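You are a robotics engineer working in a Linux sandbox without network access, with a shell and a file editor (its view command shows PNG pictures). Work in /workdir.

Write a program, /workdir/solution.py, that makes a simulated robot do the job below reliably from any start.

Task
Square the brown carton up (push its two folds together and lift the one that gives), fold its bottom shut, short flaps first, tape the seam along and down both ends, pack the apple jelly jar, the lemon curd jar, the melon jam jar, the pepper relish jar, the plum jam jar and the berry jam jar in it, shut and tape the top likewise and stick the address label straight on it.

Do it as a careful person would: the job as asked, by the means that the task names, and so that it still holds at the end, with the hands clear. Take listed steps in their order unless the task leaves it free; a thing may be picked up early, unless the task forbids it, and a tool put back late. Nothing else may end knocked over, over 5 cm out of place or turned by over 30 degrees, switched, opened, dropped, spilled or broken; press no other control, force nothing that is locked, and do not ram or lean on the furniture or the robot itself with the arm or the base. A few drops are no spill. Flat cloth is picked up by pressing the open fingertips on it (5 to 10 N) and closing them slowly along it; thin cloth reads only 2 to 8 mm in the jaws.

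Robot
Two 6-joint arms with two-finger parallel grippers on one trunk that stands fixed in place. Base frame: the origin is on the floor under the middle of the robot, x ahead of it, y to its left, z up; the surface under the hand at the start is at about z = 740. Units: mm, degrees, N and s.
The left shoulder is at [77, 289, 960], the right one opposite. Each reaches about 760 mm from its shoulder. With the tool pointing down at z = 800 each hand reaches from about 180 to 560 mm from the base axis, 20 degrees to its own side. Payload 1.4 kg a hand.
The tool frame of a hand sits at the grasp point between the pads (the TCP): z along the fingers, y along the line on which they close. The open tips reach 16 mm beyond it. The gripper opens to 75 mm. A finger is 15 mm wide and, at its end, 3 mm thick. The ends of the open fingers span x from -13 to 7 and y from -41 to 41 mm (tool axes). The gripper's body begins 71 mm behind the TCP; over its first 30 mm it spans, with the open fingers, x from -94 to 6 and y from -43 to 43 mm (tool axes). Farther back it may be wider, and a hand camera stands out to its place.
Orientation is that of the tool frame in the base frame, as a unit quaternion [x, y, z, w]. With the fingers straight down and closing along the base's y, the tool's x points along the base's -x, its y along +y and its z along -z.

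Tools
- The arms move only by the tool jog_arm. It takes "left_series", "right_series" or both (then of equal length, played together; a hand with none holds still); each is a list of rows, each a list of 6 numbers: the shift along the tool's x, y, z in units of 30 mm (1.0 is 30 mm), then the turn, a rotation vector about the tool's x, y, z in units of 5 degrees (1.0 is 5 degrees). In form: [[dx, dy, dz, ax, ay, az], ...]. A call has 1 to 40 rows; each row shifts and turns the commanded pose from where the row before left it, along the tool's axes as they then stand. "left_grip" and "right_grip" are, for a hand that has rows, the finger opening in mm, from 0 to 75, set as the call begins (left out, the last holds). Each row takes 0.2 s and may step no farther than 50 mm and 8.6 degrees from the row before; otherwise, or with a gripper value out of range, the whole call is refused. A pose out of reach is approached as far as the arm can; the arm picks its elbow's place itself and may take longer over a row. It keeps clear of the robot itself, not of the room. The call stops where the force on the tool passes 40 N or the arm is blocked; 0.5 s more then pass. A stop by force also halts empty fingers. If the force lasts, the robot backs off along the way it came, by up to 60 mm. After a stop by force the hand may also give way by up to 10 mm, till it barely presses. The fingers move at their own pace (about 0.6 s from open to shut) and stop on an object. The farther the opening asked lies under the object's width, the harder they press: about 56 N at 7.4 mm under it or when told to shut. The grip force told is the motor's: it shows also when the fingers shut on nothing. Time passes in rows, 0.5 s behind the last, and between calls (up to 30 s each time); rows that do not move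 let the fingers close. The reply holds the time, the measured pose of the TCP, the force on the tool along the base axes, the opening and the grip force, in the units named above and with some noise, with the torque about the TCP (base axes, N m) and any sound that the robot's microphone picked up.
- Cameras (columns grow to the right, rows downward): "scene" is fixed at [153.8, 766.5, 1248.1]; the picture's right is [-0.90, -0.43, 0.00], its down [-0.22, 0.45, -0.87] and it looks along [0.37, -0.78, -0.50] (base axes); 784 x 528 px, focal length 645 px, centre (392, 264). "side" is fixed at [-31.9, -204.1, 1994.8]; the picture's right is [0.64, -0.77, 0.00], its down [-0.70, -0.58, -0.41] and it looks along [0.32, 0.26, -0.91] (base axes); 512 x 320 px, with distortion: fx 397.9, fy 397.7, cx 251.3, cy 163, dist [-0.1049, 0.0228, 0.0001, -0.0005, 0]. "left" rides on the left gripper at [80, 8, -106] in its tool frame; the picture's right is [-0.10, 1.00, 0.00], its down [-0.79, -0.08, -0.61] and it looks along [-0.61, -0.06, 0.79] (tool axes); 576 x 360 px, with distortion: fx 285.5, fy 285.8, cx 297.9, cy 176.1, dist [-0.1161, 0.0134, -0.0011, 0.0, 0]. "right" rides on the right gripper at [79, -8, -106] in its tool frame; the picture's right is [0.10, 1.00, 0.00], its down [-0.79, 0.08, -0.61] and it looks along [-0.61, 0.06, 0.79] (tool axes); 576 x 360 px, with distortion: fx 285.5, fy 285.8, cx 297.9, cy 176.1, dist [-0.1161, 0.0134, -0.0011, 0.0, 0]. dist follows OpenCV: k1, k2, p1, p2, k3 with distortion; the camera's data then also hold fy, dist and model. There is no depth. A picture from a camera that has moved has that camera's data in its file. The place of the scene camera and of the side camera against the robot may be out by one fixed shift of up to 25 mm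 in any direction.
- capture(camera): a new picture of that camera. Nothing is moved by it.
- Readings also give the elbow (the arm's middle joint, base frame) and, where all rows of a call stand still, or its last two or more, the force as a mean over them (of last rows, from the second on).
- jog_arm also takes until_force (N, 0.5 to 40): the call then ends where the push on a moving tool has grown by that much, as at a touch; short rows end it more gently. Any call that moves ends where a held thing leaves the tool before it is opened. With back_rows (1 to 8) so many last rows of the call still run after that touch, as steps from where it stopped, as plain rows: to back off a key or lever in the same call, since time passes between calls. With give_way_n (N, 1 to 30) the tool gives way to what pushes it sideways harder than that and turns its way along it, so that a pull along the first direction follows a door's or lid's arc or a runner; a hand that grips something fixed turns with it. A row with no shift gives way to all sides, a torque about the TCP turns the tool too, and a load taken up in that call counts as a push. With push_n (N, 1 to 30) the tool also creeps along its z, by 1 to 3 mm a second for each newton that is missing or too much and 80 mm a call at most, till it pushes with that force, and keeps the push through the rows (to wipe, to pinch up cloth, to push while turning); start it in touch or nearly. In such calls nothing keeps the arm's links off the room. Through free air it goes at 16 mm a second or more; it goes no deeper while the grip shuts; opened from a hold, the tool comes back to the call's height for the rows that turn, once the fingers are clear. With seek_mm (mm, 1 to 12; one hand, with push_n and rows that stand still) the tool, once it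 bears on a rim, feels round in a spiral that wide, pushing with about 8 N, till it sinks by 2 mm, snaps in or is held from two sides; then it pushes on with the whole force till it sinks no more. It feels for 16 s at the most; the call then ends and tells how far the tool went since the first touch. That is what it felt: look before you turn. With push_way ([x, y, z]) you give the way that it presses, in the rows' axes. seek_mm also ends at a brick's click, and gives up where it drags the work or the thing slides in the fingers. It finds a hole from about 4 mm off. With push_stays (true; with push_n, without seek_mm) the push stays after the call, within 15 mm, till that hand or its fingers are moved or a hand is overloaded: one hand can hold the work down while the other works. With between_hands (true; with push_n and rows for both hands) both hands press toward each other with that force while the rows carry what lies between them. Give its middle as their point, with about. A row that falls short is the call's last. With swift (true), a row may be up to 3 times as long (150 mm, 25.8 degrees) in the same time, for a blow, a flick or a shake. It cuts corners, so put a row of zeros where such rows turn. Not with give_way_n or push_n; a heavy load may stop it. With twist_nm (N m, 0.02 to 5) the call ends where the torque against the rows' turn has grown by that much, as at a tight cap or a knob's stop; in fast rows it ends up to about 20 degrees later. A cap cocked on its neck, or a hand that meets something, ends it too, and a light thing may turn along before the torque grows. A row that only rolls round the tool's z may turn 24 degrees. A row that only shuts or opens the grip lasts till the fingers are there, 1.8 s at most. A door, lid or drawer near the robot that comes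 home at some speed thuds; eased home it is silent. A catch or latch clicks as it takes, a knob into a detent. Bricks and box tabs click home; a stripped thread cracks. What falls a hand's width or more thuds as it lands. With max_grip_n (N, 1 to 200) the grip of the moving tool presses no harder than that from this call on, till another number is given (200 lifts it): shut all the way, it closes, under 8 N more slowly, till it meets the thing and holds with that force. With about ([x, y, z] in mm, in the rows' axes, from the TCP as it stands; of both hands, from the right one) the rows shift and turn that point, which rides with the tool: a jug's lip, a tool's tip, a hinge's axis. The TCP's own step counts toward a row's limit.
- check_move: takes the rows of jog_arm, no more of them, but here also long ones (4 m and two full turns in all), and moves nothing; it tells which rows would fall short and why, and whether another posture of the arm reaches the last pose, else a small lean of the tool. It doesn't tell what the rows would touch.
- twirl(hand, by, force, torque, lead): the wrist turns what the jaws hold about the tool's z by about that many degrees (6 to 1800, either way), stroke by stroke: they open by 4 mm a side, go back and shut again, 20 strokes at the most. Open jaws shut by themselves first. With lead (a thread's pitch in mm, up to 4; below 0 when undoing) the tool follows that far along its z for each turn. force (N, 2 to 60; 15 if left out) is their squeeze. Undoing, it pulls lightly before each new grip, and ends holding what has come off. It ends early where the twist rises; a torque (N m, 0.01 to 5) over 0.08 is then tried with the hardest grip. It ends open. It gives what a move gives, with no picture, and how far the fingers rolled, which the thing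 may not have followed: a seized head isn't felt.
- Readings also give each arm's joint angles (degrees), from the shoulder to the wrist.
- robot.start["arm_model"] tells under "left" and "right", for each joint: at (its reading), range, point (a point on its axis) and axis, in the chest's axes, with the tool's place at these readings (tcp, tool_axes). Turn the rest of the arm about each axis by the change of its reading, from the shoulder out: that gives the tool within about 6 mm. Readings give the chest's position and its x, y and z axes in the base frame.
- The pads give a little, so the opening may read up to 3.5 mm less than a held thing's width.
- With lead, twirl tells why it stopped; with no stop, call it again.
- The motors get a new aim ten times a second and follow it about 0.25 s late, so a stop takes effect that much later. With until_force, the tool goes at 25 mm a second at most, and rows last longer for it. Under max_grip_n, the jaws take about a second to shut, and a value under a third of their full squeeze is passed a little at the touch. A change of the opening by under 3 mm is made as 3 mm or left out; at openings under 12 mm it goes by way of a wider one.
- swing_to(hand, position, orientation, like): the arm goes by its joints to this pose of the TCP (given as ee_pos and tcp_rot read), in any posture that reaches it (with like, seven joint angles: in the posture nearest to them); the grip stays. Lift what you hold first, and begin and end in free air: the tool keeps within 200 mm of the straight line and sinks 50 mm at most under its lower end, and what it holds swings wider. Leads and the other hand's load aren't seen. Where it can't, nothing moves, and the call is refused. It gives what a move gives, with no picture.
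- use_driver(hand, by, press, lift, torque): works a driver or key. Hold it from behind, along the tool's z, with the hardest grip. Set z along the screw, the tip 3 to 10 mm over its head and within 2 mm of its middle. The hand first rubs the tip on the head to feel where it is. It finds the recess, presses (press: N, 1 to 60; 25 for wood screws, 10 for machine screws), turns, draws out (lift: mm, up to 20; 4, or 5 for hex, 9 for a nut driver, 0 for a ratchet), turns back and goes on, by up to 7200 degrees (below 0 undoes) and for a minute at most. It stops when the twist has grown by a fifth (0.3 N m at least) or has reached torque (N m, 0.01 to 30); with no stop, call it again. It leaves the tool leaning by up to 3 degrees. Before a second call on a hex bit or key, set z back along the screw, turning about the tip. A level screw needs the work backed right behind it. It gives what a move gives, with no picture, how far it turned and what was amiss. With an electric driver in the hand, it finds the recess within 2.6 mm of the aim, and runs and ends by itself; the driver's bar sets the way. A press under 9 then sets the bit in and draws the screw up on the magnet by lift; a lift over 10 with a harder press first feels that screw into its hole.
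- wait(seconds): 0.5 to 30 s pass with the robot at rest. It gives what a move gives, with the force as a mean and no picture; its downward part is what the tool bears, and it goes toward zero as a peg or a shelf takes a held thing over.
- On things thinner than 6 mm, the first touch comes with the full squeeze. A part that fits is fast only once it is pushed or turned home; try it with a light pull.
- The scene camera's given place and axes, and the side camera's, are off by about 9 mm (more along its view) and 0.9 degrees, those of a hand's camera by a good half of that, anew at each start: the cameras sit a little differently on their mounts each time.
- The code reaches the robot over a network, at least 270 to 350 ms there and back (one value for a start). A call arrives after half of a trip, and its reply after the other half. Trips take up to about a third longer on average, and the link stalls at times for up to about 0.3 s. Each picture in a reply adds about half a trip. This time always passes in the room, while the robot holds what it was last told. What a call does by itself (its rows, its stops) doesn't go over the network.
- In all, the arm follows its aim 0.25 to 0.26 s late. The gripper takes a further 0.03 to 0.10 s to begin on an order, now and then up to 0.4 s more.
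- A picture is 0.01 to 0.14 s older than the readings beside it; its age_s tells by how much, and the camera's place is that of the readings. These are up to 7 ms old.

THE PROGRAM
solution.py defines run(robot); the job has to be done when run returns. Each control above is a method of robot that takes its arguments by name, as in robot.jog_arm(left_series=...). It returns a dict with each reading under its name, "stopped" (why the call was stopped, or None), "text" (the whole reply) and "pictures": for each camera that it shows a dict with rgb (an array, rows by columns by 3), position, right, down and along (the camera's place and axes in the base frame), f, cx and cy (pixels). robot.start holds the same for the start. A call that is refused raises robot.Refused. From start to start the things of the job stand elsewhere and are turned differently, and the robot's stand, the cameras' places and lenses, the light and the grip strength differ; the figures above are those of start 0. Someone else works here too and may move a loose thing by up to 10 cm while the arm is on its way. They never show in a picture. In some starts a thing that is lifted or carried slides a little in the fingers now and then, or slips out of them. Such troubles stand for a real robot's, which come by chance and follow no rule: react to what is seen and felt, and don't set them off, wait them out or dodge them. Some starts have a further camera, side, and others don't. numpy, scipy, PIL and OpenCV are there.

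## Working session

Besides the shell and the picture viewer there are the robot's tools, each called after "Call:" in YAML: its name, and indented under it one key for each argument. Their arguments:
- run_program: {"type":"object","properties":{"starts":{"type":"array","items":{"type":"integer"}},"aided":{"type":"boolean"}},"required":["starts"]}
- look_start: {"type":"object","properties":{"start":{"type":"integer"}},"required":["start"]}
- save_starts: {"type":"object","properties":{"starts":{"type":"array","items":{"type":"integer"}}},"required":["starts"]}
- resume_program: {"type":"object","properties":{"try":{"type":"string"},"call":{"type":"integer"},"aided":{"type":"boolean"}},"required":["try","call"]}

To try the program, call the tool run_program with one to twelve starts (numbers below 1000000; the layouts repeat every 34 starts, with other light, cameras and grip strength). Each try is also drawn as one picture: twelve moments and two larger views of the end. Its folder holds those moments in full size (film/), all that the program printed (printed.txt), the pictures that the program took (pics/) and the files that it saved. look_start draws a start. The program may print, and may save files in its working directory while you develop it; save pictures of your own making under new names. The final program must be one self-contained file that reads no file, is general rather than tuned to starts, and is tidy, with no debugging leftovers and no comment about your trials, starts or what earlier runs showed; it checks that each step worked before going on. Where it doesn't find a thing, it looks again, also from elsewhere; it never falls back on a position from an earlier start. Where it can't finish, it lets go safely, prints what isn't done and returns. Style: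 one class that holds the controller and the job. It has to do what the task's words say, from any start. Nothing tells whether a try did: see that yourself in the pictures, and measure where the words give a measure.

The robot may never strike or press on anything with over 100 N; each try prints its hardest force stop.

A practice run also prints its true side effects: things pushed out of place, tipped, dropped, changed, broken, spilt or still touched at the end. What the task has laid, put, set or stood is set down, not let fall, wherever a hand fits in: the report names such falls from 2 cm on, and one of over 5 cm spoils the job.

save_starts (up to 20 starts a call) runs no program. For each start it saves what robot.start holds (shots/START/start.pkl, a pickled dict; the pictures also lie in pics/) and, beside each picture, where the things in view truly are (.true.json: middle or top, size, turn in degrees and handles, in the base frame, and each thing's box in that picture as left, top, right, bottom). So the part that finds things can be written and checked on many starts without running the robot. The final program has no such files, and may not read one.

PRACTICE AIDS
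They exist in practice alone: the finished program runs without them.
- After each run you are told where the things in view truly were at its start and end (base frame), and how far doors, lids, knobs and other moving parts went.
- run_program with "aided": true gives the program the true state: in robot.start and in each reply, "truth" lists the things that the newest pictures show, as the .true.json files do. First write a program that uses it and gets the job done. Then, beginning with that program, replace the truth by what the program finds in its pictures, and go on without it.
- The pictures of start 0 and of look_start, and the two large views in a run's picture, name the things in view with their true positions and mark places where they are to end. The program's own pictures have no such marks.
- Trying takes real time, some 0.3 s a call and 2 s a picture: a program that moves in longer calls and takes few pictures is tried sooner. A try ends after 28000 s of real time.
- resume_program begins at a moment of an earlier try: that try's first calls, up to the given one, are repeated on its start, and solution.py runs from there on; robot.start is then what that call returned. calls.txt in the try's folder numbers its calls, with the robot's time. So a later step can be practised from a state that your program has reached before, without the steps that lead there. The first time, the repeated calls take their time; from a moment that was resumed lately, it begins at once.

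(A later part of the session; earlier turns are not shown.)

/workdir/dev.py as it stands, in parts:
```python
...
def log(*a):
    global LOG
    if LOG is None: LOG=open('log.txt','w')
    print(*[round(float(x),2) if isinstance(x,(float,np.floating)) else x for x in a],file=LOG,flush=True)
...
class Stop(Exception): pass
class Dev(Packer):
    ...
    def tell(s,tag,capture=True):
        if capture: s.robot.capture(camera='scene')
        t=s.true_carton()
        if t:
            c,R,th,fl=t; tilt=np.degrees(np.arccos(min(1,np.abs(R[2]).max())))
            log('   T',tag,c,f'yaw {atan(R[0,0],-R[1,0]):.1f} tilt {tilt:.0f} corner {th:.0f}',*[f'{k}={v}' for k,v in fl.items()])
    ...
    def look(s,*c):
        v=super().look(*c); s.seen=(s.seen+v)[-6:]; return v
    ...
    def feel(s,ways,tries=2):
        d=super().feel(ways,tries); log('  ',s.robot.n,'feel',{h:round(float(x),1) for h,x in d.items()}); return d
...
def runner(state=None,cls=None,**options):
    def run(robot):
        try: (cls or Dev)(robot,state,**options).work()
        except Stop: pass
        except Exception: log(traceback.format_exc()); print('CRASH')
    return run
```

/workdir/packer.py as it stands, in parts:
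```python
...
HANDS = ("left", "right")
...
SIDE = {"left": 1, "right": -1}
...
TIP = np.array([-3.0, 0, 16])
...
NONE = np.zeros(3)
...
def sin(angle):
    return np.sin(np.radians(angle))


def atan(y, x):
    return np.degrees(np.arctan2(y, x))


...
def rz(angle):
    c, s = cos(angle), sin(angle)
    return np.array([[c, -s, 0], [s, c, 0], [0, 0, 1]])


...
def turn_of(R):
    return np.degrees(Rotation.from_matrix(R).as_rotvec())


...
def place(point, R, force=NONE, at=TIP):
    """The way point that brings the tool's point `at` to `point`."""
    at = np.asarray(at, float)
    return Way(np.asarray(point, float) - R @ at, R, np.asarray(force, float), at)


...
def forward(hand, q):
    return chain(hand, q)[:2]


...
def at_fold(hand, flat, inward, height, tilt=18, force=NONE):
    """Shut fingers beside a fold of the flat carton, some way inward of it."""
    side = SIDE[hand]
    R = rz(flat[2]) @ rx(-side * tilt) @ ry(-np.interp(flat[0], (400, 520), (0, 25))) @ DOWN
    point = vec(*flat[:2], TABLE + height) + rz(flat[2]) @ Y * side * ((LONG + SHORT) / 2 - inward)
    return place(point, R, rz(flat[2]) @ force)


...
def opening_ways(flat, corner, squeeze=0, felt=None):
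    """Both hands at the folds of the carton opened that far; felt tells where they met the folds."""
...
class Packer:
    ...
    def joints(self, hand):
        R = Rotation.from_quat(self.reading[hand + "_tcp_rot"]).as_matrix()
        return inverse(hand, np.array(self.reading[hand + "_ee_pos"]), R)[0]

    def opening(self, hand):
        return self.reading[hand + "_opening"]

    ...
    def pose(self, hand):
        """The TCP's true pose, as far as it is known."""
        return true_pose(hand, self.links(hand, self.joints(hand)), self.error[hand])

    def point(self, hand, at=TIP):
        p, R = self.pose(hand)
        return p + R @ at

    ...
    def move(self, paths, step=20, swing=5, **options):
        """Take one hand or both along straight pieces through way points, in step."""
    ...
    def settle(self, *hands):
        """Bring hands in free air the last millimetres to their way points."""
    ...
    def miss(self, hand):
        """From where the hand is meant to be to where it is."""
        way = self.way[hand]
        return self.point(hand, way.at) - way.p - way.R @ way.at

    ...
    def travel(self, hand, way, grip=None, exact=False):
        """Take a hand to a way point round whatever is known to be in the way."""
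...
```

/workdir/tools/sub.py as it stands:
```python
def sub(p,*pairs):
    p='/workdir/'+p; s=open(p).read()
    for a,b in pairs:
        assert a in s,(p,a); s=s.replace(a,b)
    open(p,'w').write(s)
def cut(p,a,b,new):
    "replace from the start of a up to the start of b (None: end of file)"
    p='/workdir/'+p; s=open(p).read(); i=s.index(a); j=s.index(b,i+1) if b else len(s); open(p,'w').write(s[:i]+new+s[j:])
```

```bash
cd /workdir; cat > exp/pop.py <<'E'
import sys; sys.path.insert(0,'/workdir')
from dev import *
class E(Dev):
    def square_up(self):
        flat = self.places["flat"]; UP=self.options['up']
        for hand in HANDS:
            self.travel(hand, at_fold(hand, flat, -14, 50), grip=0)
        self.move({hand: [at_fold(hand, flat, -14, 15)] for hand in HANDS}, step=12)
        self.settle(*HANDS)
        sunk = self.feel({hand: at_fold(hand, flat, -14, 0, force=-3 * Z) for hand in HANDS})
        table={h:self.point(h)[2] for h in HANDS}; log(table)
        self.move({hand: [at_fold(hand, flat, -14, 4 - sunk[hand])] for hand in HANDS})
        met = self.feel({hand: at_fold(hand, flat, -4, 2 - sunk[hand], force=-4 * SIDE[hand] * Y) for hand in HANDS})
        above=lambda:{h:round(float(self.point(h)[2]-table[h]),1) for h in HANDS}
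        log('above',above())
        aim={h:2+UP[h]-above()[h] for h in HANDS}
        for _ in range(4):
            self.move({h:[at_fold(h,flat,met[h]-8,aim[h]-sunk[h])] for h in HANDS},rest=2); log('  off',above(),self.miss('left'),self.miss('right'))
            self.move({h:[at_fold(h,flat,met[h]-4,aim[h]-sunk[h],force=-4*SIDE[h]*Y)] for h in HANDS},step=2,rest=2); log('  on',above(),self.miss('left'),self.miss('right'))
            off={h:UP[h]-above()[h] for h in HANDS}
            if max(map(abs,off.values()))<.8: break
            aim={h:aim[h]+.8*off[h] for h in HANDS}
        felt = {hand: (met[hand] - 4, aim[hand] - sunk[hand]) for hand in HANDS}
        def follow(*stages):
            steps = [opening_ways(flat, corner, squeeze, felt) for corner, squeeze in stages]
            self.move({hand: [ways[hand] for ways in steps] for hand in HANDS}, step=5, rest=2)
            d=np.linalg.norm(self.point("left") - self.point("right")); log(stages,d,self.miss('left'),self.miss('right')); self.tell(''); return d
        shut=follow((0,5))
        for F in (5,6.5,8,9.5,11,12.5,14):
            if follow((12,F))<shut-4: break
        raise Stop()
E
cat > solution.py <<'E'
import sys; sys.path.insert(0,'/workdir/exp')
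from pop import *
run=runner(cls=E,up=dict(left=2.5,right=6.5))
E
```

```text
(no output)
```

Call:
resume_program:
  try: "088_start27"
  call: 214
  aided: true

```text
start 27: the program ran to its end; ended at 662 s after 34 calls; force stops 0; side effects: parcel is still touched; parcel right is still touched; parcel left is still touched; picture: runs/090_start27/film.png
truly, at the start (base frame, mm): brown carton middle [450.0, 104.0, 742.0], turned 88.0 degrees; apple jelly jar middle [413.0, -56.0, 761.0], turned 150.0 degrees; brown carton inside top [494.0, 102.0, 818.0], turned 88.0 degrees; lemon curd jar middle [355.0, -156.0, 761.0], turned 151.0 degrees; melon jam jar middle [596.0, -39.0, 761.0], turned -21.0 degrees; pepper relish jar middle [462.0, -175.0, 761.0], turned -93.0 degrees; plum jam jar middle [500.0, -88.0, 761.0], turned 7.0 degrees; berry jam jar middle [565.0, -219.0, 761.0], turned -92.0 degrees; address label middle [646.0, -159.0, 815.0], turned -87.0 degrees; brown carton left top flap middle [364.0, 77.0, 748.0], turned to 0.0 degrees (shut 90.0, open 0.0); brown carton front top flap middle [361.0, 108.0, 742.0], turned to 0.0 degrees (shut 90.0, open 0.0); brown carton left wall middle [449.0, 74.0, 748.0], turned to 2.0 degrees (shut 90.0, open 0.0); brown carton back top flap middle [367.0, 257.0, 751.0], turned to 0.0 degrees (shut 90.0, open 0.0); brown carton right top flap middle [372.0, 287.0, 744.0], turned to -0.0 degrees (shut 90.0, open 0.0); brown carton back wall middle [456.0, 254.0, 751.0], turned to 178.0 degrees (shut 90.0, open 0.0); brown carton left bottom flap middle [533.0, 71.0, 748.0], turned to 0.0 degrees (shut 90.0, open 0.0)
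truly, at the end (base frame, mm): brown carton middle [487.0, 174.0, 752.0], turned -87.0 degrees; apple jelly jar middle [332.0, -579.0, 761.0], turned 46.0 degrees; brown carton inside top [443.0, 179.0, 828.0], turned -87.0 degrees; lemon curd jar middle [419.0, -577.0, 761.0], turned 161.0 degrees; melon jam jar middle [547.0, -166.0, 761.0], turned 124.0 degrees; pepper relish jar middle [417.0, -492.0, 761.0], turned 78.0 degrees; plum jam jar middle [415.0, -407.0, 761.0], turned 27.0 degrees; berry jam jar middle [330.0, -489.0, 761.0], turned -163.0 degrees; address label middle [646.0, -159.0, 815.0], turned -87.0 degrees; brown carton left wall middle [486.0, 204.0, 755.0], turned to 2.0 degrees (shut 90.0, open 0.0); brown carton right wall middle [497.0, -5.0, 771.0], turned to 2.0 degrees (shut 90.0, open 0.0); brown carton left bottom flap middle [401.0, 200.0, 755.0], turned to 0.2 degrees (shut 90.0, open 0.0); brown carton right bottom flap middle [412.0, -9.0, 772.0], turned to 0.1 degrees (shut 90.0, open 0.0); brown carton back wall middle [495.0, 26.0, 775.0], turned to 178.0 degrees (shut 90.0, open 0.0); brown carton left top flap middle [571.0, 209.0, 755.0], turned to 0.3 degrees (shut 90.0, open 0.0); brown carton back bottom flap middle [407.0, 21.0, 775.0], turned to 0.3 degrees (shut 90.0, open 0.0)
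truly, parts that move: brown carton left top flap turns from 90 (shut) to 0 (open) degrees: 0 at the start, 0 to 0.3 on the way, 0.3 at the end; brown carton front top flap turns from 90 (shut) to 0 (open) degrees: 0 at the start, 0 to 0 on the way, 0 at the end; brown carton left wall turns from 90 (shut) to 0 (open) degrees: 2 at the start, 2 to 2 on the way, 2 at the end; brown carton back top flap turns from 90 (shut) to 0 (open) degrees: 0 at the start, 0 to 0.4 on the way, 0.4 at the end; brown carton right top flap turns from 90 (shut) to 0 (open) degrees: -0 at the start, -0 to 0.1 on the way, 0 at the end; brown carton back wall turns from 90 (shut) to 0 (open) degrees: 178 at the start, 178 to 178 on the way, 178 at the end; brown carton left bottom flap turns from 90 (shut) to 0 (open) degrees: 0 at the start, 0 to 0.2 on the way, 0.2 at the end; brown carton back bottom flap turns from 90 (shut) to 0 (open) degrees: 0.3 at the start, 0.3 to 0.3 on the way, 0.3 at the end
```

```bash
cd /workdir; cat runs/090_start27/log.txt | cut -c1-200 | tail -50
```

```text
resumed /workdir/runs/088_start27/2_214.state 1.3
== 2 square the carton up
   221 feel {'left': -2.1, 'right': -5.3}
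{'left': np.float64(742.1180839317548), 'right': np.float64(745.2738170407673)}
   224 feel {'left': 3.6, 'right': 0.1}
above {'left': 0.3, 'right': 5.2}
  off {'left': 0.7, 'right': 1.7} [-4.4 -2.6 -3.5] [-3.2 -2.2 -1.6]
  on {'left': 0.9, 'right': 2.2} [-5.8 -2.4 -3.3] [-4.6 -2.7 -1.1]
  off {'left': 1.0, 'right': 1.4} [-6.5 -2.5 -4.4] [-3.7 -2.7 -5.3]
  on {'left': 1.4, 'right': 4.2} [-7.1 -2.9 -4.1] [-2.8 -3.3 -2.6]
  off {'left': 1.3, 'right': 1.1} [-7.3 -2.  -5. ] [-6.1 -4.4 -7.5]
  on {'left': 1.9, 'right': 2.9} [-5.6 -3.1 -4.5] [-6.3 -3.5 -5.7]
  off {'left': 2.3, 'right': 4.4} [-6.6 -2.6 -4.6] [-4.6 -3.3 -7.1]
  on {'left': 3.1, 'right': 4.8} [-4.  -2.  -3.7] [-6.1 -2.9 -6.7]
((0, 5),) 364.96 [-4.2 -2.2 -3.2] [-6.1 -2.9 -8. ]
   T  [484.7  97.5 746.9] yaw 2.6 tilt 0 corner 2 bb=0 lb=0 lt=0 rb=0
((12, 5),) 365.02 [-4.1 -2.5 -3.2] [-5.  -4.9 -9.6]
   T  [485.5  98.  761.5] yaw 2.8 tilt 4 corner 2 bb=0 lb=0 lt=0 rb=0
((12, 6.5),) 364.88 [-4.2 -2.5 -3.4] [-4.7 -4.7 -8.3]
   T  [485.5  98.1 762.2] yaw 2.8 tilt 4 corner 2 bb=0 lb=0 lt=0 rb=0
((12, 8),) 364.8 [-4.1 -2.5 -3.5] [-4.7 -4.5 -8.2]
   T  [485.5  98.1 762.3] yaw 2.8 tilt 4 corner 2 bb=0 lb=0 lt=0 rb=0
((12, 9.5),) 364.9 [-4.  -2.5 -3.4] [-4.5 -4.5 -6.8]
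   T  [485.8  98.2 763. ] yaw 2.8 tilt 5 corner 2 bb=0 lb=0 lt=0 rb=0
((12, 11),) 364.67 [-4.1 -2.6 -3.3] [-4.4 -4.4 -6.3]
   T  [485.9  98.5 763.5] yaw 2.9 tilt 5 corner 2 bb=0 lb=0 lt=0 rb=0
((12, 12.5),) 364.73 [-4.1 -2.6 -3.2] [-4.2 -4.4 -5.7]
   T  [486.   98.8 763.6] yaw 3.0 tilt 5 corner 2 bb=0 lb=0 lt=0 rb=0
((12, 14),) 364.8 [-4.3 -2.6 -3.5] [-3.9 -4.4 -5.1]
   T  [486.1  98.8 763.7] yaw 2.9 tilt 5 corner 2 bb=0 lb=0 lt=0 rb=0
```

```bash
cd /workdir; cat > solution.py <<'E'
def run(robot):
    robot.capture(camera='left'); robot.capture(camera='right')
E
grep -c . runs/090_start27/calls.txt; tail -3 runs/090_start27/calls.txt; grep -n "23[0-9] " runs/090_start27/calls.txt
```

```text
248
246 659.4 s capture
247 661.0 s jog_arm
248 661.3 s capture
230:230 641.4 s jog_arm
231:231 643.1 s jog_arm
232:232 644.9 s jog_arm
233:233 646.4 s jog_arm
234:234 646.7 s capture
235:235 649.5 s jog_arm
236:236 649.8 s capture
237:237 651.4 s jog_arm
238:238 651.8 s capture
239:239 653.4 s jog_arm
```

Call:
resume_program:
  try: "090_start27"
  call: 233
  aided: true

```text
start 27: the program ran to its end; ended at 647 s after 2 calls; force stops 0; side effects: parcel is still touched; parcel right is still touched; parcel left is still touched; picture: runs/091_start27/film.png
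truly, at the start (base frame, mm): brown carton middle [450.0, 104.0, 742.0], turned 88.0 degrees; apple jelly jar middle [413.0, -56.0, 761.0], turned 150.0 degrees; brown carton inside top [494.0, 102.0, 818.0], turned 88.0 degrees; lemon curd jar middle [355.0, -156.0, 761.0], turned 151.0 degrees; melon jam jar middle [596.0, -39.0, 761.0], turned -21.0 degrees; pepper relish jar middle [462.0, -175.0, 761.0], turned -93.0 degrees; plum jam jar middle [500.0, -88.0, 761.0], turned 7.0 degrees; berry jam jar middle [565.0, -219.0, 761.0], turned -92.0 degrees; address label middle [646.0, -159.0, 815.0], turned -87.0 degrees; brown carton left top flap middle [364.0, 77.0, 748.0], turned to 0.0 degrees (shut 90.0, open 0.0); brown carton front top flap middle [361.0, 108.0, 742.0], turned to 0.0 degrees (shut 90.0, open 0.0); brown carton left wall middle [449.0, 74.0, 748.0], turned to 2.0 degrees (shut 90.0, open 0.0); brown carton back top flap middle [367.0, 257.0, 751.0], turned to 0.0 degrees (shut 90.0, open 0.0); brown carton right top flap middle [372.0, 287.0, 744.0], turned to -0.0 degrees (shut 90.0, open 0.0); brown carton back wall middle [456.0, 254.0, 751.0], turned to 178.0 degrees (shut 90.0, open 0.0); brown carton left bottom flap middle [533.0, 71.0, 748.0], turned to 0.0 degrees (shut 90.0, open 0.0)
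truly, at the end (base frame, mm): brown carton middle [487.0, 174.0, 742.0], turned -87.0 degrees; apple jelly jar middle [332.0, -579.0, 761.0], turned 46.0 degrees; brown carton inside top [442.0, 172.0, 819.0], turned -87.0 degrees; lemon curd jar middle [419.0, -577.0, 761.0], turned 161.0 degrees; melon jam jar middle [547.0, -166.0, 761.0], turned 124.0 degrees; pepper relish jar middle [417.0, -492.0, 761.0], turned 78.0 degrees; plum jam jar middle [415.0, -407.0, 761.0], turned 27.0 degrees; berry jam jar middle [330.0, -489.0, 761.0], turned -163.0 degrees; address label middle [646.0, -159.0, 815.0], turned -87.0 degrees; brown carton left wall middle [485.0, 204.0, 748.0], turned to 2.0 degrees (shut 90.0, open 0.0); brown carton right wall middle [495.0, -7.0, 745.0], turned to 2.0 degrees (shut 90.0, open 0.0); brown carton right bottom flap middle [410.0, -10.0, 745.0], turned to 0.1 degrees (shut 90.0, open 0.0); brown carton left bottom flap middle [400.0, 200.0, 748.0], turned to 0.2 degrees (shut 90.0, open 0.0); brown carton back wall middle [493.0, 24.0, 751.0], turned to 178.0 degrees (shut 90.0, open 0.0); brown carton back bottom flap middle [405.0, 20.0, 751.0], turned to 0.3 degrees (shut 90.0, open 0.0); brown carton left top flap middle [570.0, 208.0, 748.0], turned to 0.3 degrees (shut 90.0, open 0.0)
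truly, parts that move: brown carton left top flap turns from 90 (shut) to 0 (open) degrees: 0 at the start, 0 to 0.3 on the way, 0.3 at the end; brown carton front top flap turns from 90 (shut) to 0 (open) degrees: 0 at the start, 0 to 0 on the way, 0 at the end; brown carton left wall turns from 90 (shut) to 0 (open) degrees: 2 at the start, 2 to 2 on the way, 2 at the end; brown carton back top flap turns from 90 (shut) to 0 (open) degrees: 0 at the start, 0 to 0.4 on the way, 0.4 at the end; brown carton right top flap turns from 90 (shut) to 0 (open) degrees: -0 at the start, -0 to 0.1 on the way, 0 at the end; brown carton back wall turns from 90 (shut) to 0 (open) degrees: 178 at the start, 178 to 178 on the way, 178 at the end; brown carton left bottom flap turns from 90 (shut) to 0 (open) degrees: 0 at the start, 0 to 0.2 on the way, 0.2 at the end; brown carton back bottom flap turns from 90 (shut) to 0 (open) degrees: 0.3 at the start, 0.3 to 0.3 on the way, 0.3 at the end
```

```bash
cd /workdir; ls runs/091_start27/pics; python - <<'E'
import cv2,glob,numpy as np
o=[]
for f in sorted(glob.glob('runs/091_start27/pics/*t.png'))[-2:]:
    im=cv2.imread(f); c=im[140:300,200:400]; o.append(cv2.resize((255*(c/255.)**.6).astype('uint8'),None,fx=4,fy=4,interpolation=cv2.INTER_CUBIC))
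cv2.imwrite('tmp/m.png',np.hstack(o))
E
```

```text
280_left.json
280_left.png
281_right.json
281_right.png
```

View /workdir/tmp/m.png

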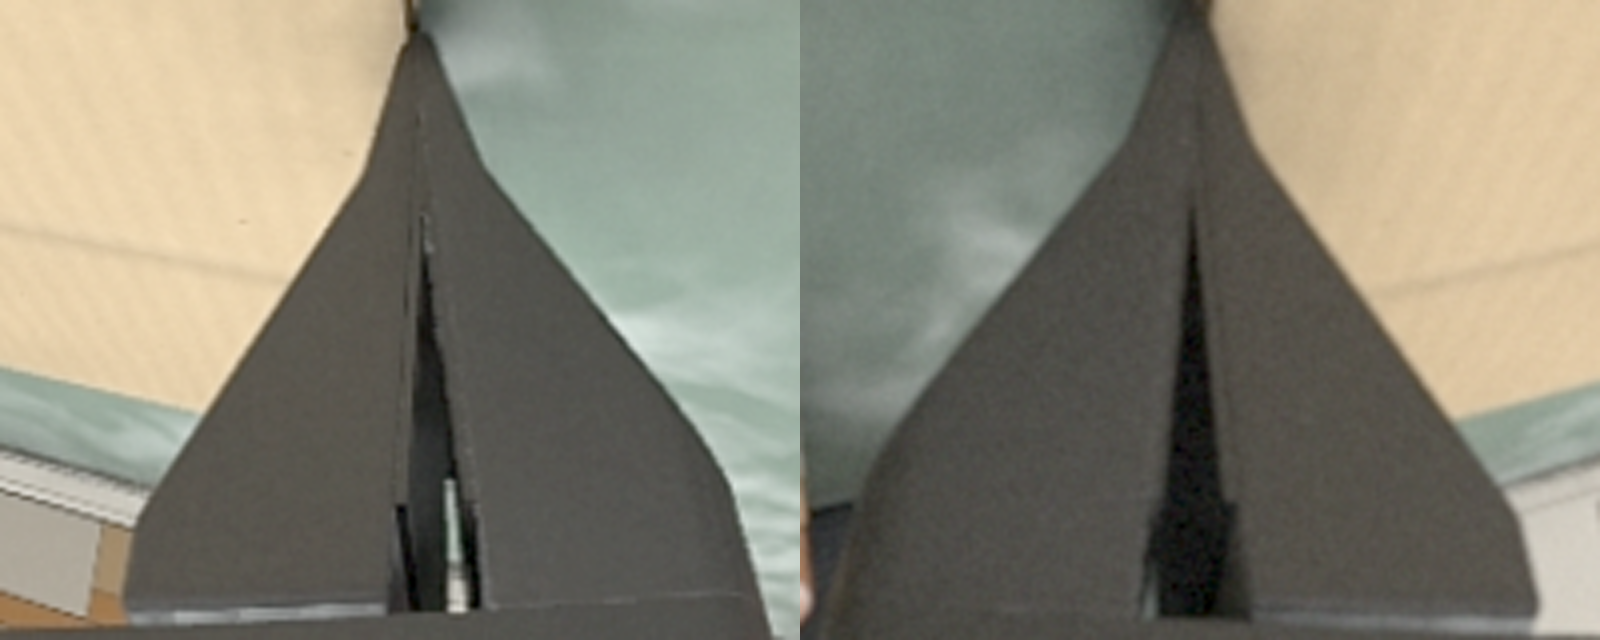

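```bash
cd /workdir; cat > exp/pop.py <<'E'
import sys; sys.path.insert(0,'/workdir')
from dev import *
class E(Dev):
    def square_up(self):
        flat = self.places["flat"]; H=self.options['H']; T=self.options['T']
        O={h:max(H[h]/sin(T[h])-6,0) for h in HANDS}; log(O)
        def af(h,inward,height,force=NONE):
            w=at_fold(h,flat,inward,height+H[h],T[h],force)
            return place(w.p+w.R@TIP,w.R,w.force,(4,-SIDE[h]*(O[h]/2+3),16))
        for h in HANDS:
            self.travel(h, af(h, -12, 50), grip=O[h])
        self.move({h: [af(h, -10, 12)] for h in HANDS}, step=12)
        self.settle(*HANDS); log([self.opening(h) for h in HANDS])
        sunk = self.feel({h: af(h, -8, 0, force=-3 * Z) for h in HANDS})
        pt=lambda h:self.point(h,self.way[h].at)
        table={h:pt(h)[2] for h in HANDS}; log(table)
        above=lambda:{h:round(float(pt(h)[2]-table[h]),1) for h in HANDS}
        met={h:-2 for h in HANDS}
        for F in (2,5,5):
            self.move({h:[af(h,met[h],-sunk[h],force=-F*SIDE[h]*Y-1*Z)] for h in HANDS},step=3,rest=2)
            log('  on',above(),self.miss('left'),self.miss('right'),np.linalg.norm(pt('left')-pt('right')),[atan(self.pose(h)[1][2,1],1) for h in HANDS])
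        met={h:met[h]-SIDE[h]*(rz(flat[2])@Y)@self.miss(h) for h in HANDS}; log(met)
        self.look('left','right')
        shut=np.linalg.norm(pt('left')-pt('right'))
        for F in (5,6.5,8,9.5,11,12.5,14,15.5):
            self.move({'left':[af('left',met['left'],-sunk['left'],-F*Y)],'right':[af('right',met['right']+1,-sunk['right']+28,F*Y)]},step=5,rest=2)
            d=np.linalg.norm(pt('left')-pt('right')); log(F,d,self.miss('left'),self.miss('right'),[atan(self.pose(h)[1][2,1],1) for h in HANDS]); self.tell('')
            if d<shut-4: break
        raise Stop()
E
cat > solution.py <<'E'
import sys; sys.path.insert(0,'/workdir/exp')
from pop import *
run=runner(cls=E,H=dict(left=4,right=9),T=dict(left=24,right=20))
E
```

```text
(no output)
```

Call:
resume_program:
  try: "088_start27"
  call: 214
  aided: true

```text
start 27: the program ran to its end; ended at 647 s after 27 calls; force stops 0; side effects: parcel right is still touched; parcel left is still touched; picture: runs/092_start27/film.png
truly, at the start (base frame, mm): brown carton middle [450.0, 104.0, 742.0], turned 88.0 degrees; apple jelly jar middle [413.0, -56.0, 761.0], turned 150.0 degrees; brown carton inside top [494.0, 102.0, 818.0], turned 88.0 degrees; lemon curd jar middle [355.0, -156.0, 761.0], turned 151.0 degrees; melon jam jar middle [596.0, -39.0, 761.0], turned -21.0 degrees; pepper relish jar middle [462.0, -175.0, 761.0], turned -93.0 degrees; plum jam jar middle [500.0, -88.0, 761.0], turned 7.0 degrees; berry jam jar middle [565.0, -219.0, 761.0], turned -92.0 degrees; address label middle [646.0, -159.0, 815.0], turned -87.0 degrees; brown carton left top flap middle [364.0, 77.0, 748.0], turned to 0.0 degrees (shut 90.0, open 0.0); brown carton front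 top flap middle [361.0, 108.0, 742.0], turned to 0.0 degrees (shut 90.0, open 0.0); brown carton left wall middle [449.0, 74.0, 748.0], turned to 2.0 degrees (shut 90.0, open 0.0); brown carton back top flap middle [367.0, 257.0, 751.0], turned to 0.0 degrees (shut 90.0, open 0.0); brown carton right top flap middle [372.0, 287.0, 744.0], turned to -0.0 degrees (shut 90.0, open 0.0); brown carton back wall middle [456.0, 254.0, 751.0], turned to 178.0 degrees (shut 90.0, open 0.0); brown carton left bottom flap middle [533.0, 71.0, 748.0], turned to 0.0 degrees (shut 90.0, open 0.0)
truly, at the end (base frame, mm): brown carton middle [483.0, 164.0, 747.0], turned -87.0 degrees; apple jelly jar middle [332.0, -579.0, 761.0], turned 46.0 degrees; brown carton inside top [438.0, 165.0, 824.0], turned -87.0 degrees; lemon curd jar middle [419.0, -577.0, 761.0], turned 161.0 degrees; melon jam jar middle [547.0, -166.0, 761.0], turned 124.0 degrees; pepper relish jar middle [417.0, -492.0, 761.0], turned 78.0 degrees; plum jam jar middle [415.0, -407.0, 761.0], turned 27.0 degrees; berry jam jar middle [330.0, -489.0, 761.0], turned -163.0 degrees; address label middle [646.0, -159.0, 815.0], turned -87.0 degrees; brown carton right wall middle [494.0, -16.0, 759.0], turned to 2.0 degrees (shut 90.0, open 0.0); brown carton left wall middle [481.0, 194.0, 752.0], turned to 2.0 degrees (shut 90.0, open 0.0); brown carton back wall middle [492.0, 15.0, 764.0], turned to 178.0 degrees (shut 90.0, open 0.0); brown carton right bottom flap middle [409.0, -20.0, 759.0], turned to 0.1 degrees (shut 90.0, open 0.0); brown carton left bottom flap middle [397.0, 189.0, 752.0], turned to 0.2 degrees (shut 90.0, open 0.0); brown carton right top flap middle [578.0, -10.0, 759.0], turned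 to 0.0 degrees (shut 90.0, open 0.0); brown carton left top flap middle [566.0, 199.0, 752.0], turned to 0.3 degrees (shut 90.0, open 0.0)
truly, parts that move: brown carton left top flap turns from 90 (shut) to 0 (open) degrees: 0 at the start, 0 to 0.3 on the way, 0.3 at the end; brown carton front top flap turns from 90 (shut) to 0 (open) degrees: 0 at the start, 0 to 0 on the way, 0 at the end; brown carton left wall turns from 90 (shut) to 0 (open) degrees: 2 at the start, 2 to 2 on the way, 2 at the end; brown carton back top flap turns from 90 (shut) to 0 (open) degrees: 0 at the start, 0 to 0.4 on the way, 0.4 at the end; brown carton right top flap turns from 90 (shut) to 0 (open) degrees: -0 at the start, -0 to 0.1 on the way, 0 at the end; brown carton back wall turns from 90 (shut) to 0 (open) degrees: 178 at the start, 178 to 178 on the way, 178 at the end; brown carton left bottom flap turns from 90 (shut) to 0 (open) degrees: 0 at the start, 0 to 0.2 on the way, 0.2 at the end; brown carton back bottom flap turns from 90 (shut) to 0 (open) degrees: 0.3 at the start, 0.3 to 0.3 on the way, 0.3 at the end
```

```bash
cd /workdir; cat runs/092_start27/log.txt | cut -c1-200 | sed 's/np.float64//g' | tail -50
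```

```text
resumed /workdir/runs/088_start27/2_214.state 1.3
== 2 square the carton up
{'left': (3.834373342296953), 'right': (20.314239601467786)}
[4.0, 20.1]
   220 feel {'left': 0.0, 'right': -3.1}
{'left': (743.9557608750222), 'right': (752.1043039203204)}
  on {'left': -0.1, 'right': 1.8} [-2.4  6.3 -0.1] [-4.1  1.6  1.8] 368.83 [(-21.8511964293649), (18.723065679653836)]
  on {'left': 0.8, 'right': 5.7} [ -5.1 -12.5   0.8] [-5.7 10.8  5.7] 341.02 [(-23.254279914934212), (20.3043769655243)]
  on {'left': 0.7, 'right': 5.8} [ -5.2 -12.5   0.7] [-5.5 10.8  5.8] 340.94 [(-23.253626294962306), (20.304356275809823)]
{'left': (10.312273365641099), 'right': (9.005709303263895)}
5 338.62 [-4.4 -3.4  0.3] [-4.3 -1.2 -8.2] [(-23.164262226830292), (18.715552859325935)]
   T  [481.   88.3 753.3] yaw 3.0 tilt 2 corner 2 lb=0 lt=0 rb=0 rt=0
6.5 338.43 [-4.5 -3.5  0.2] [-3.4 -1.  -6.8] [(-22.93538333064045), (18.766543022374087)]
   T  [481.5  88.3 754.2] yaw 3.0 tilt 2 corner 2 lb=0 lt=0 rb=0 rt=0
8 337.97 [-4.2 -3.8  0.4] [-3.3 -0.7 -6.4] [(-22.969540760858898), (18.705522841441798)]
   T  [481.7  88.3 754.2] yaw 3.1 tilt 2 corner 2 lb=0 lt=0 rb=0 rt=0
9.5 338.74 [-4.2 -3.7  0.4] [-3.1 -1.4 -6. ] [(-22.91875713971482), (18.726762702794783)]
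   T  [481.8  88.3 754.2] yaw 3.1 tilt 2 corner 2 lb=0 lt=0 rb=0 rt=0
11 338.0 [-4.1 -4.1  0.3] [-3.  -1.  -5.6] [(-22.94320332605472), (18.76485457986617)]
   T  [481.8  88.3 755. ] yaw 3.1 tilt 2 corner 2 lb=0 lt=0 rb=0 rt=0
12.5 337.75 [-4.1 -4.2  0.4] [-2.6 -0.9 -5.4] [(-22.968607900081146), (18.78551809016351)]
   T  [481.8  88.2 755. ] yaw 3.2 tilt 2 corner 2 lb=0 lt=0 rb=0 rt=0
14 337.97 [-4.  -4.2  0.4] [-2.4 -1.  -4.8] [(-22.90943604813145), (18.729195463679897)]
   T  [482.2  88.2 755. ] yaw 3.2 tilt 2 corner 2 lb=0 lt=0 rb=0 rt=0
15.5 337.59 [-4.1 -4.5  0.6] [-2.2 -0.9 -4.6] [(-22.943520053760988), (18.780302423033017)]
   T  [482.3  88.3 755.5] yaw 3.3 tilt 2 corner 2 lb=0 lt=0 rb=0 rt=0
```

```bash
cd /workdir; python - <<'E'
import sys; sys.path.insert(0,'tools')
from sub import *
cut('exp/pop.py',"        met={h:-2 for h in HANDS}","        met={h:met[h]-SIDE","""        met={'left':12,'right':-8}
        for F in (0,3,6,6):
            self.move({h:[af(h,met[h],-sunk[h],force=-F*SIDE[h]*Y-(2 if h=='left' else 4)*Z)] for h in HANDS},step=3,rest=2)
            log('  on',above(),self.miss('left'),self.miss('right'),np.linalg.norm(pt('left')-pt('right')),[atan(self.pose(h)[1][2,1],1) for h in HANDS])
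""")
sub('exp/pop.py',("for F in (5,6.5,8,9.5,11,12.5,14,15.5)","for F in (6,8,9.5,11,12.5,14,15.5)"))
E
cat > solution.py <<'E'
import sys; sys.path.insert(0,'/workdir/exp')
from pop import *
run=runner(cls=E,H=dict(left=4,right=8.5),T=dict(left=24,right=20))
E
```

```text
(no output)
```

Call:
resume_program:
  try: "088_start27"
  call: 214
  aided: true

```text
start 27: the program ran to its end; ended at 649 s after 27 calls; force stops 0; side effects: parcel right is still touched; parcel back is still touched; parcel left is still touched; picture: runs/093_start27/film.png
truly, at the start (base frame, mm): brown carton middle [450.0, 104.0, 742.0], turned 88.0 degrees; apple jelly jar middle [413.0, -56.0, 761.0], turned 150.0 degrees; brown carton inside top [494.0, 102.0, 818.0], turned 88.0 degrees; lemon curd jar middle [355.0, -156.0, 761.0], turned 151.0 degrees; melon jam jar middle [596.0, -39.0, 761.0], turned -21.0 degrees; pepper relish jar middle [462.0, -175.0, 761.0], turned -93.0 degrees; plum jam jar middle [500.0, -88.0, 761.0], turned 7.0 degrees; berry jam jar middle [565.0, -219.0, 761.0], turned -92.0 degrees; address label middle [646.0, -159.0, 815.0], turned -87.0 degrees; brown carton left top flap middle [364.0, 77.0, 748.0], turned to 0.0 degrees (shut 90.0, open 0.0); brown carton front top flap middle [361.0, 108.0, 742.0], turned to 0.0 degrees (shut 90.0, open 0.0); brown carton left wall middle [449.0, 74.0, 748.0], turned to 2.0 degrees (shut 90.0, open 0.0); brown carton back top flap middle [367.0, 257.0, 751.0], turned to 0.0 degrees (shut 90.0, open 0.0); brown carton right top flap middle [372.0, 287.0, 744.0], turned to -0.0 degrees (shut 90.0, open 0.0); brown carton back wall middle [456.0, 254.0, 751.0], turned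 to 178.0 degrees (shut 90.0, open 0.0); brown carton left bottom flap middle [533.0, 71.0, 748.0], turned to 0.0 degrees (shut 90.0, open 0.0)
truly, at the end (base frame, mm): brown carton middle [485.0, 162.0, 742.0], turned -87.0 degrees; apple jelly jar middle [332.0, -579.0, 761.0], turned 46.0 degrees; brown carton inside top [440.0, 159.0, 819.0], turned -87.0 degrees; lemon curd jar middle [419.0, -577.0, 761.0], turned 161.0 degrees; melon jam jar middle [547.0, -166.0, 761.0], turned 124.0 degrees; pepper relish jar middle [417.0, -492.0, 761.0], turned 78.0 degrees; plum jam jar middle [415.0, -407.0, 761.0], turned 27.0 degrees; berry jam jar middle [330.0, -489.0, 761.0], turned -163.0 degrees; address label middle [646.0, -159.0, 815.0], turned -87.0 degrees; brown carton left wall middle [483.0, 194.0, 762.0], turned to 12.7 degrees (shut 90.0, open 0.0); brown carton right wall middle [495.0, -17.0, 758.0], turned to 12.7 degrees (shut 90.0, open 0.0); brown carton left bottom flap middle [398.0, 189.0, 762.0], turned to 0.2 degrees (shut 90.0, open 0.0); brown carton right bottom flap middle [410.0, -21.0, 758.0], turned to 0.1 degrees (shut 90.0, open 0.0); brown carton back wall middle [493.0, 16.0, 779.0], turned to 167.3 degrees (shut 90.0, open 0.0); brown carton left top flap middle [568.0, 199.0, 762.0], turned to 0.3 degrees (shut 90.0, open 0.0); brown carton right top flap middle [580.0, -12.0, 758.0], turned to 0.0 degrees (shut 90.0, open 0.0)
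truly, parts that move: brown carton left top flap turns from 90 (shut) to 0 (open) degrees: 0 at the start, 0 to 0.3 on the way, 0.3 at the end; brown carton front top flap turns from 90 (shut) to 0 (open) degrees: 0 at the start, 0 to 0 on the way, 0 at the end; brown carton left wall turns from 90 (shut) to 0 (open) degrees: 2 at the start, 2 to 12.7 on the way, 12.7 at the end; brown carton back top flap turns from 90 (shut) to 0 (open) degrees: 0 at the start, 0 to 0.4 on the way, 0.4 at the end; brown carton right top flap turns from 90 (shut) to 0 (open) degrees: -0 at the start, -0 to 0.1 on the way, 0 at the end; brown carton back wall turns from 90 (shut) to 0 (open) degrees: 178 at the start, 167.3 to 178 on the way, 167.3 at the end; brown carton left bottom flap turns from 90 (shut) to 0 (open) degrees: 0 at the start, 0 to 0.2 on the way, 0.2 at the end; brown carton back bottom flap turns from 90 (shut) to 0 (open) degrees: 0.3 at the start, 0.3 to 0.3 on the way, 0.3 at the end
```

```bash
cd /workdir; cat runs/093_start27/log.txt | cut -c1-200 | sed 's/np.float64//g;s/\(\.[0-9]\)[0-9]*/\1/g' | tail -50
```

```text
resumed /workdir/runs/088_start27/2_214.state 1.3
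== 2 square the carton up
{'left': (3.8), 'right': (18.8)}
[4.0, 18.9]
   221 feel {'left': 0.1, 'right': -3.1}
{'left': (743.8), 'right': (751.6)}
  on {'left': -0.6, 'right': 0.2} [-1.1 18.4 -0.6] [-2.1 -4.4  0.2] 378.7 [(-19.5), (18.2)]
  on {'left': 0.8, 'right': 0.0} [-2.5 -0.7  0.8] [-2.1 -5.1  0. ] 360.5 [(-20.9), (18.1)]
  on {'left': 0.6, 'right': -0.3} [-2.5 -1.2  0.6] [-2.2 -5.1 -0.3] 360.0 [(-20.8), (18.0)]
  on {'left': 0.6, 'right': -0.3} [-2.5 -1.2  0.6] [-2.2 -5.1 -0.3] 360.0 [(-20.8), (18.0)]
{'left': (13.0), 'right': (-13.0)}
6 358.9 [-0.2 -0.8  0.8] [-3.   0.1 -7.1] [(-21.1), (18.5)]
   T  [482.8  87.7 756.9] yaw 2.6 tilt 3 corner 2 lb=0 lt=0 rb=0 rt=0
8 359.4 [-0.4 -0.8  0.7] [-2.6 -0.3 -6.5] [(-21.1), (18.6)]
   T  [483.   87.8 757.4] yaw 2.6 tilt 3 corner 2 lb=0 lt=0 rb=0 rt=0
9.5 358.9 [-0.6 -1.3  0.5] [-1.9 -0.2 -5.9] [(-21.3), (18.7)]
   T  [483.   87.7 757.5] yaw 2.7 tilt 3 corner 2 lb=0 lt=0 rb=0 rt=0
11 359.1 [-0.4 -1.3  0.8] [-1.8 -0.3 -5.3] [(-21.2), (18.7)]
   T  [483.2  87.7 758. ] yaw 2.8 tilt 3 corner 2 lb=0 lt=0 rb=0 rt=0
12.5 359.4 [-0.4 -1.4  0.5] [-0.5 -0.4 -3. ] [(-21.3), (18.8)]
   T  [483.7  87.7 758.9] yaw 2.9 tilt 3 corner 2 lb=0 lt=0 rb=0 rt=0
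14 358.6 [-0.6 -2.   0.6] [-0.5 -0.3 -2.8] [(-21.4), (18.8)]
   T  [483.7  87.7 759.3] yaw 2.9 tilt 1 corner 12 lb=0 lt=0 rb=0 rt=0
15.5 357.1 [-0.9 -2.8  1. ] [-0.   0.6 -1.3] [(-21.5), (18.9)]
   T  [483.8  87.7 760. ] yaw 3.2 tilt 1 corner 13 lb=0 lt=0 rb=0 rt=0
```

```bash
cd /workdir; python - <<'E'
import sys; sys.path.insert(0,'tools')
from sub import *
cut('exp/pop.py',"        for F in (6,8,9.5,11,12.5,14,15.5)","        raise Stop","""        self.move({'left':[af('left',met['left'],-sunk['left'],-8*Y)],'right':[af('right',met['right']+1,-sunk['right']+28,8*Y)]},step=5,rest=2)
        T['right']=42; al=9.5
        for F in (10,12,14,16,18,20,22,24,26):
            self.move({'left':[af('left',met['left'],-sunk['left'],-min(F,13+(F-13)*.5)*Y-max(F-10,0)*.6*Z)],'right':[af('right',met['right']+5,-sunk['right']+60,F*vec(0,cos(al),-sin(al))+.75*Z)]},step=5,rest=2)
            d=np.linalg.norm(pt('left')-pt('right')); log(F,d,self.miss('left'),self.miss('right'),[atan(self.pose(h)[1][2,1],1) for h in HANDS],[np.linalg.norm(turn_of(forward(h,self.aim[h])[1].T@forward(h,self.joints(h))[1])) for h in HANDS]); self.tell('')
            if d<shut-6: break
""")
E
cat > solution.py <<'E'
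import sys; sys.path.insert(0,'/workdir/exp')
from pop import *
run=runner(cls=E,H=dict(left=2.4,right=6.5),T=dict(left=24,right=20))
E
```

```text
(no output)
```

Call:
resume_program:
  try: "088_start27"
  call: 214
  aided: true

```text
start 27: the program ran to its end; ended at 655 s after 32 calls; force stops 0; side effects: parcel right is still touched; parcel back is still touched; parcel left is still touched; picture: runs/094_start27/film.png
truly, at the start (base frame, mm): brown carton middle [450.0, 104.0, 742.0], turned 88.0 degrees; apple jelly jar middle [413.0, -56.0, 761.0], turned 150.0 degrees; brown carton inside top [494.0, 102.0, 818.0], turned 88.0 degrees; lemon curd jar middle [355.0, -156.0, 761.0], turned 151.0 degrees; melon jam jar middle [596.0, -39.0, 761.0], turned -21.0 degrees; pepper relish jar middle [462.0, -175.0, 761.0], turned -93.0 degrees; plum jam jar middle [500.0, -88.0, 761.0], turned 7.0 degrees; berry jam jar middle [565.0, -219.0, 761.0], turned -92.0 degrees; address label middle [646.0, -159.0, 815.0], turned -87.0 degrees; brown carton left top flap middle [364.0, 77.0, 748.0], turned to 0.0 degrees (shut 90.0, open 0.0); brown carton front top flap middle [361.0, 108.0, 742.0], turned to 0.0 degrees (shut 90.0, open 0.0); brown carton left wall middle [449.0, 74.0, 748.0], turned to 2.0 degrees (shut 90.0, open 0.0); brown carton back top flap middle [367.0, 257.0, 751.0], turned to 0.0 degrees (shut 90.0, open 0.0); brown carton right top flap middle [372.0, 287.0, 744.0], turned to -0.0 degrees (shut 90.0, open 0.0); brown carton back wall middle [456.0, 254.0, 751.0], turned to 178.0 degrees (shut 90.0, open 0.0); brown carton left bottom flap middle [533.0, 71.0, 748.0], turned to 0.0 degrees (shut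 90.0, open 0.0)
truly, at the end (base frame, mm): brown carton middle [478.0, 161.0, 743.0], turned -89.0 degrees; apple jelly jar middle [332.0, -579.0, 761.0], turned 46.0 degrees; brown carton inside top [433.0, 160.0, 819.0], turned -89.0 degrees; lemon curd jar middle [419.0, -577.0, 761.0], turned 161.0 degrees; melon jam jar middle [547.0, -166.0, 761.0], turned 124.0 degrees; pepper relish jar middle [417.0, -492.0, 761.0], turned 78.0 degrees; plum jam jar middle [415.0, -407.0, 761.0], turned 27.0 degrees; berry jam jar middle [330.0, -489.0, 761.0], turned -163.0 degrees; address label middle [646.0, -159.0, 815.0], turned -87.0 degrees; brown carton left wall middle [475.0, 244.0, 817.0], turned to 71.5 degrees (shut 90.0, open 0.0); brown carton right wall middle [481.0, 30.0, 814.0], turned to 71.5 degrees (shut 90.0, open 0.0); brown carton right bottom flap middle [396.0, 28.0, 814.0], turned to 0.0 degrees (shut 90.0, open 0.0); brown carton left bottom flap middle [390.0, 241.0, 817.0], turned to 0.2 degrees (shut 90.0, open 0.0); brown carton left top flap middle [560.0, 246.0, 817.0], turned to 0.3 degrees (shut 90.0, open 0.0); brown carton back wall middle [479.0, 113.0, 888.0], turned to 108.5 degrees (shut 90.0, open 0.0); brown carton back bottom flap middle [390.0, 111.0, 888.0], turned to 0.3 degrees (shut 90.0, open 0.0)
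truly, parts that move: brown carton left top flap turns from 90 (shut) to 0 (open) degrees: 0 at the start, 0 to 0.3 on the way, 0.3 at the end; brown carton front top flap turns from 90 (shut) to 0 (open) degrees: 0 at the start, 0 to 0 on the way, 0 at the end; brown carton left wall turns from 90 (shut) to 0 (open) degrees: 2 at the start, 2 to 71.5 on the way, 71.5 at the end; brown carton back top flap turns from 90 (shut) to 0 (open) degrees: 0 at the start, 0 to 0.4 on the way, 0.4 at the end; brown carton right top flap turns from 90 (shut) to 0 (open) degrees: -0 at the start, -0 to 0.1 on the way, -0 at the end; brown carton back wall turns from 90 (shut) to 0 (open) degrees: 178 at the start, 108.5 to 178 on the way, 108.5 at the end; brown carton left bottom flap turns from 90 (shut) to 0 (open) degrees: 0 at the start, 0 to 0.2 on the way, 0.2 at the end; brown carton back bottom flap turns from 90 (shut) to 0 (open) degrees: 0.3 at the start, 0.3 to 0.3 on the way, 0.3 at the end
```

```bash
cd /workdir; cat runs/094_start27/log.txt | cut -c1-200 | sed 's/np.float64//g;s/\(\.[0-9]\)[0-9]*/\1/g' | tail -50
```

```text
resumed /workdir/runs/088_start27/2_214.state 1.3
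== 2 square the carton up
{'left': 0, 'right': (13.0)}
[0.0, 13.0]
   221 feel {'left': 0.4, 'right': -3.3}
{'left': (741.9), 'right': (749.8)}
  on {'left': -0.2, 'right': 0.1} [-1.8 18.2 -0.2] [ 2.1 -3.3  0.1] 377.7 [(-19.6), (18.1)]
  on {'left': 1.3, 'right': -0.3} [-1.4 -0.4  1.3] [ 2.2 -4.  -0.3] 359.8 [(-20.9), (18.0)]
  on {'left': 0.5, 'right': -0.1} [-2.2 -0.6  0.5] [ 1.9 -3.9 -0.1] 359.5 [(-21.0), (18.1)]
  on {'left': 0.5, 'right': 0.0} [-2.2 -0.7  0.5] [ 1.9 -3.8  0. ] 359.3 [(-21.0), (18.1)]
{'left': (12.6), 'right': (-11.8)}
10 358.5 [-1.4 -2.3  1.5] [ -4.3  -2.4 -10.4] [(-21.6), (33.1)] [(11.5), (8.8)]
   T  [478.3  89.2 771.9] yaw 1.9 tilt 7 corner 2 lb=0 lt=0 rb=0 rt=0
12 358.6 [-1.7 -2.4  1.3] [-3.8 -2.4 -9.5] [(-21.6), (33.2)] [(13.3), (9.9)]
   T  [478.   89.  771.9] yaw 2.1 tilt 7 corner 2 lb=0 lt=0 rb=0 rt=0
14 358.7 [-2.9 -3.   0.6] [-3.3 -2.9 -9. ] [(-21.6), (33.2)] [(14.8), (11.3)]
   T  [477.2  88.8 771.7] yaw 2.3 tilt 7 corner 2 lb=0 lt=0 rb=0 rt=0
16 359.0 [-3.1 -3.   0.6] [-3.1 -3.  -8.9] [(-21.6), (33.3)] [(15.8), (12.8)]
   T  [477.3  88.8 771.9] yaw 2.3 tilt 7 corner 2 lb=0 lt=0 rb=0 rt=0
18 359.2 [-2.2 -2.8  0.7] [-3.1 -3.1 -9. ] [(-21.7), (33.2)] [(16.8), (14.3)]
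   T  [477.1  89.  772. ] yaw 2.3 tilt 7 corner 2 lb=0 lt=0 rb=0 rt=0
20 359.4 [-2.  -2.6  0.8] [-2.9 -3.1 -8.8] [(-21.6), (33.3)] [(17.7), (15.7)]
   T  [477.   89.2 772. ] yaw 2.2 tilt 7 corner 2 lb=0 lt=0 rb=0 rt=0
22 359.8 [-2.4 -2.4  0.7] [-2.9 -3.2 -8.5] [(-21.7), (33.3)] [(18.5), (17.1)]
   T  [476.8  89.4 772. ] yaw 2.2 tilt 7 corner 2 lb=0 lt=0 rb=0 rt=0
24 359.8 [-2.6 -2.5  0.3] [-3.2 -3.2 -8.3] [(-21.7), (33.3)] [(19.4), (18.5)]
   T  [476.8  89.4 772. ] yaw 2.2 tilt 7 corner 2 lb=0 lt=0 rb=0 rt=0
26 340.7 [-2.4 -1.9  0.1] [-6.3 27.1 34.1] [(-21.6), (37.4)] [(20.4), (11.6)]
   T  [473.4 127.  811.4] yaw 1.4 tilt 1 corner 64 lb=0 lt=0 rb=0 rt=0
```

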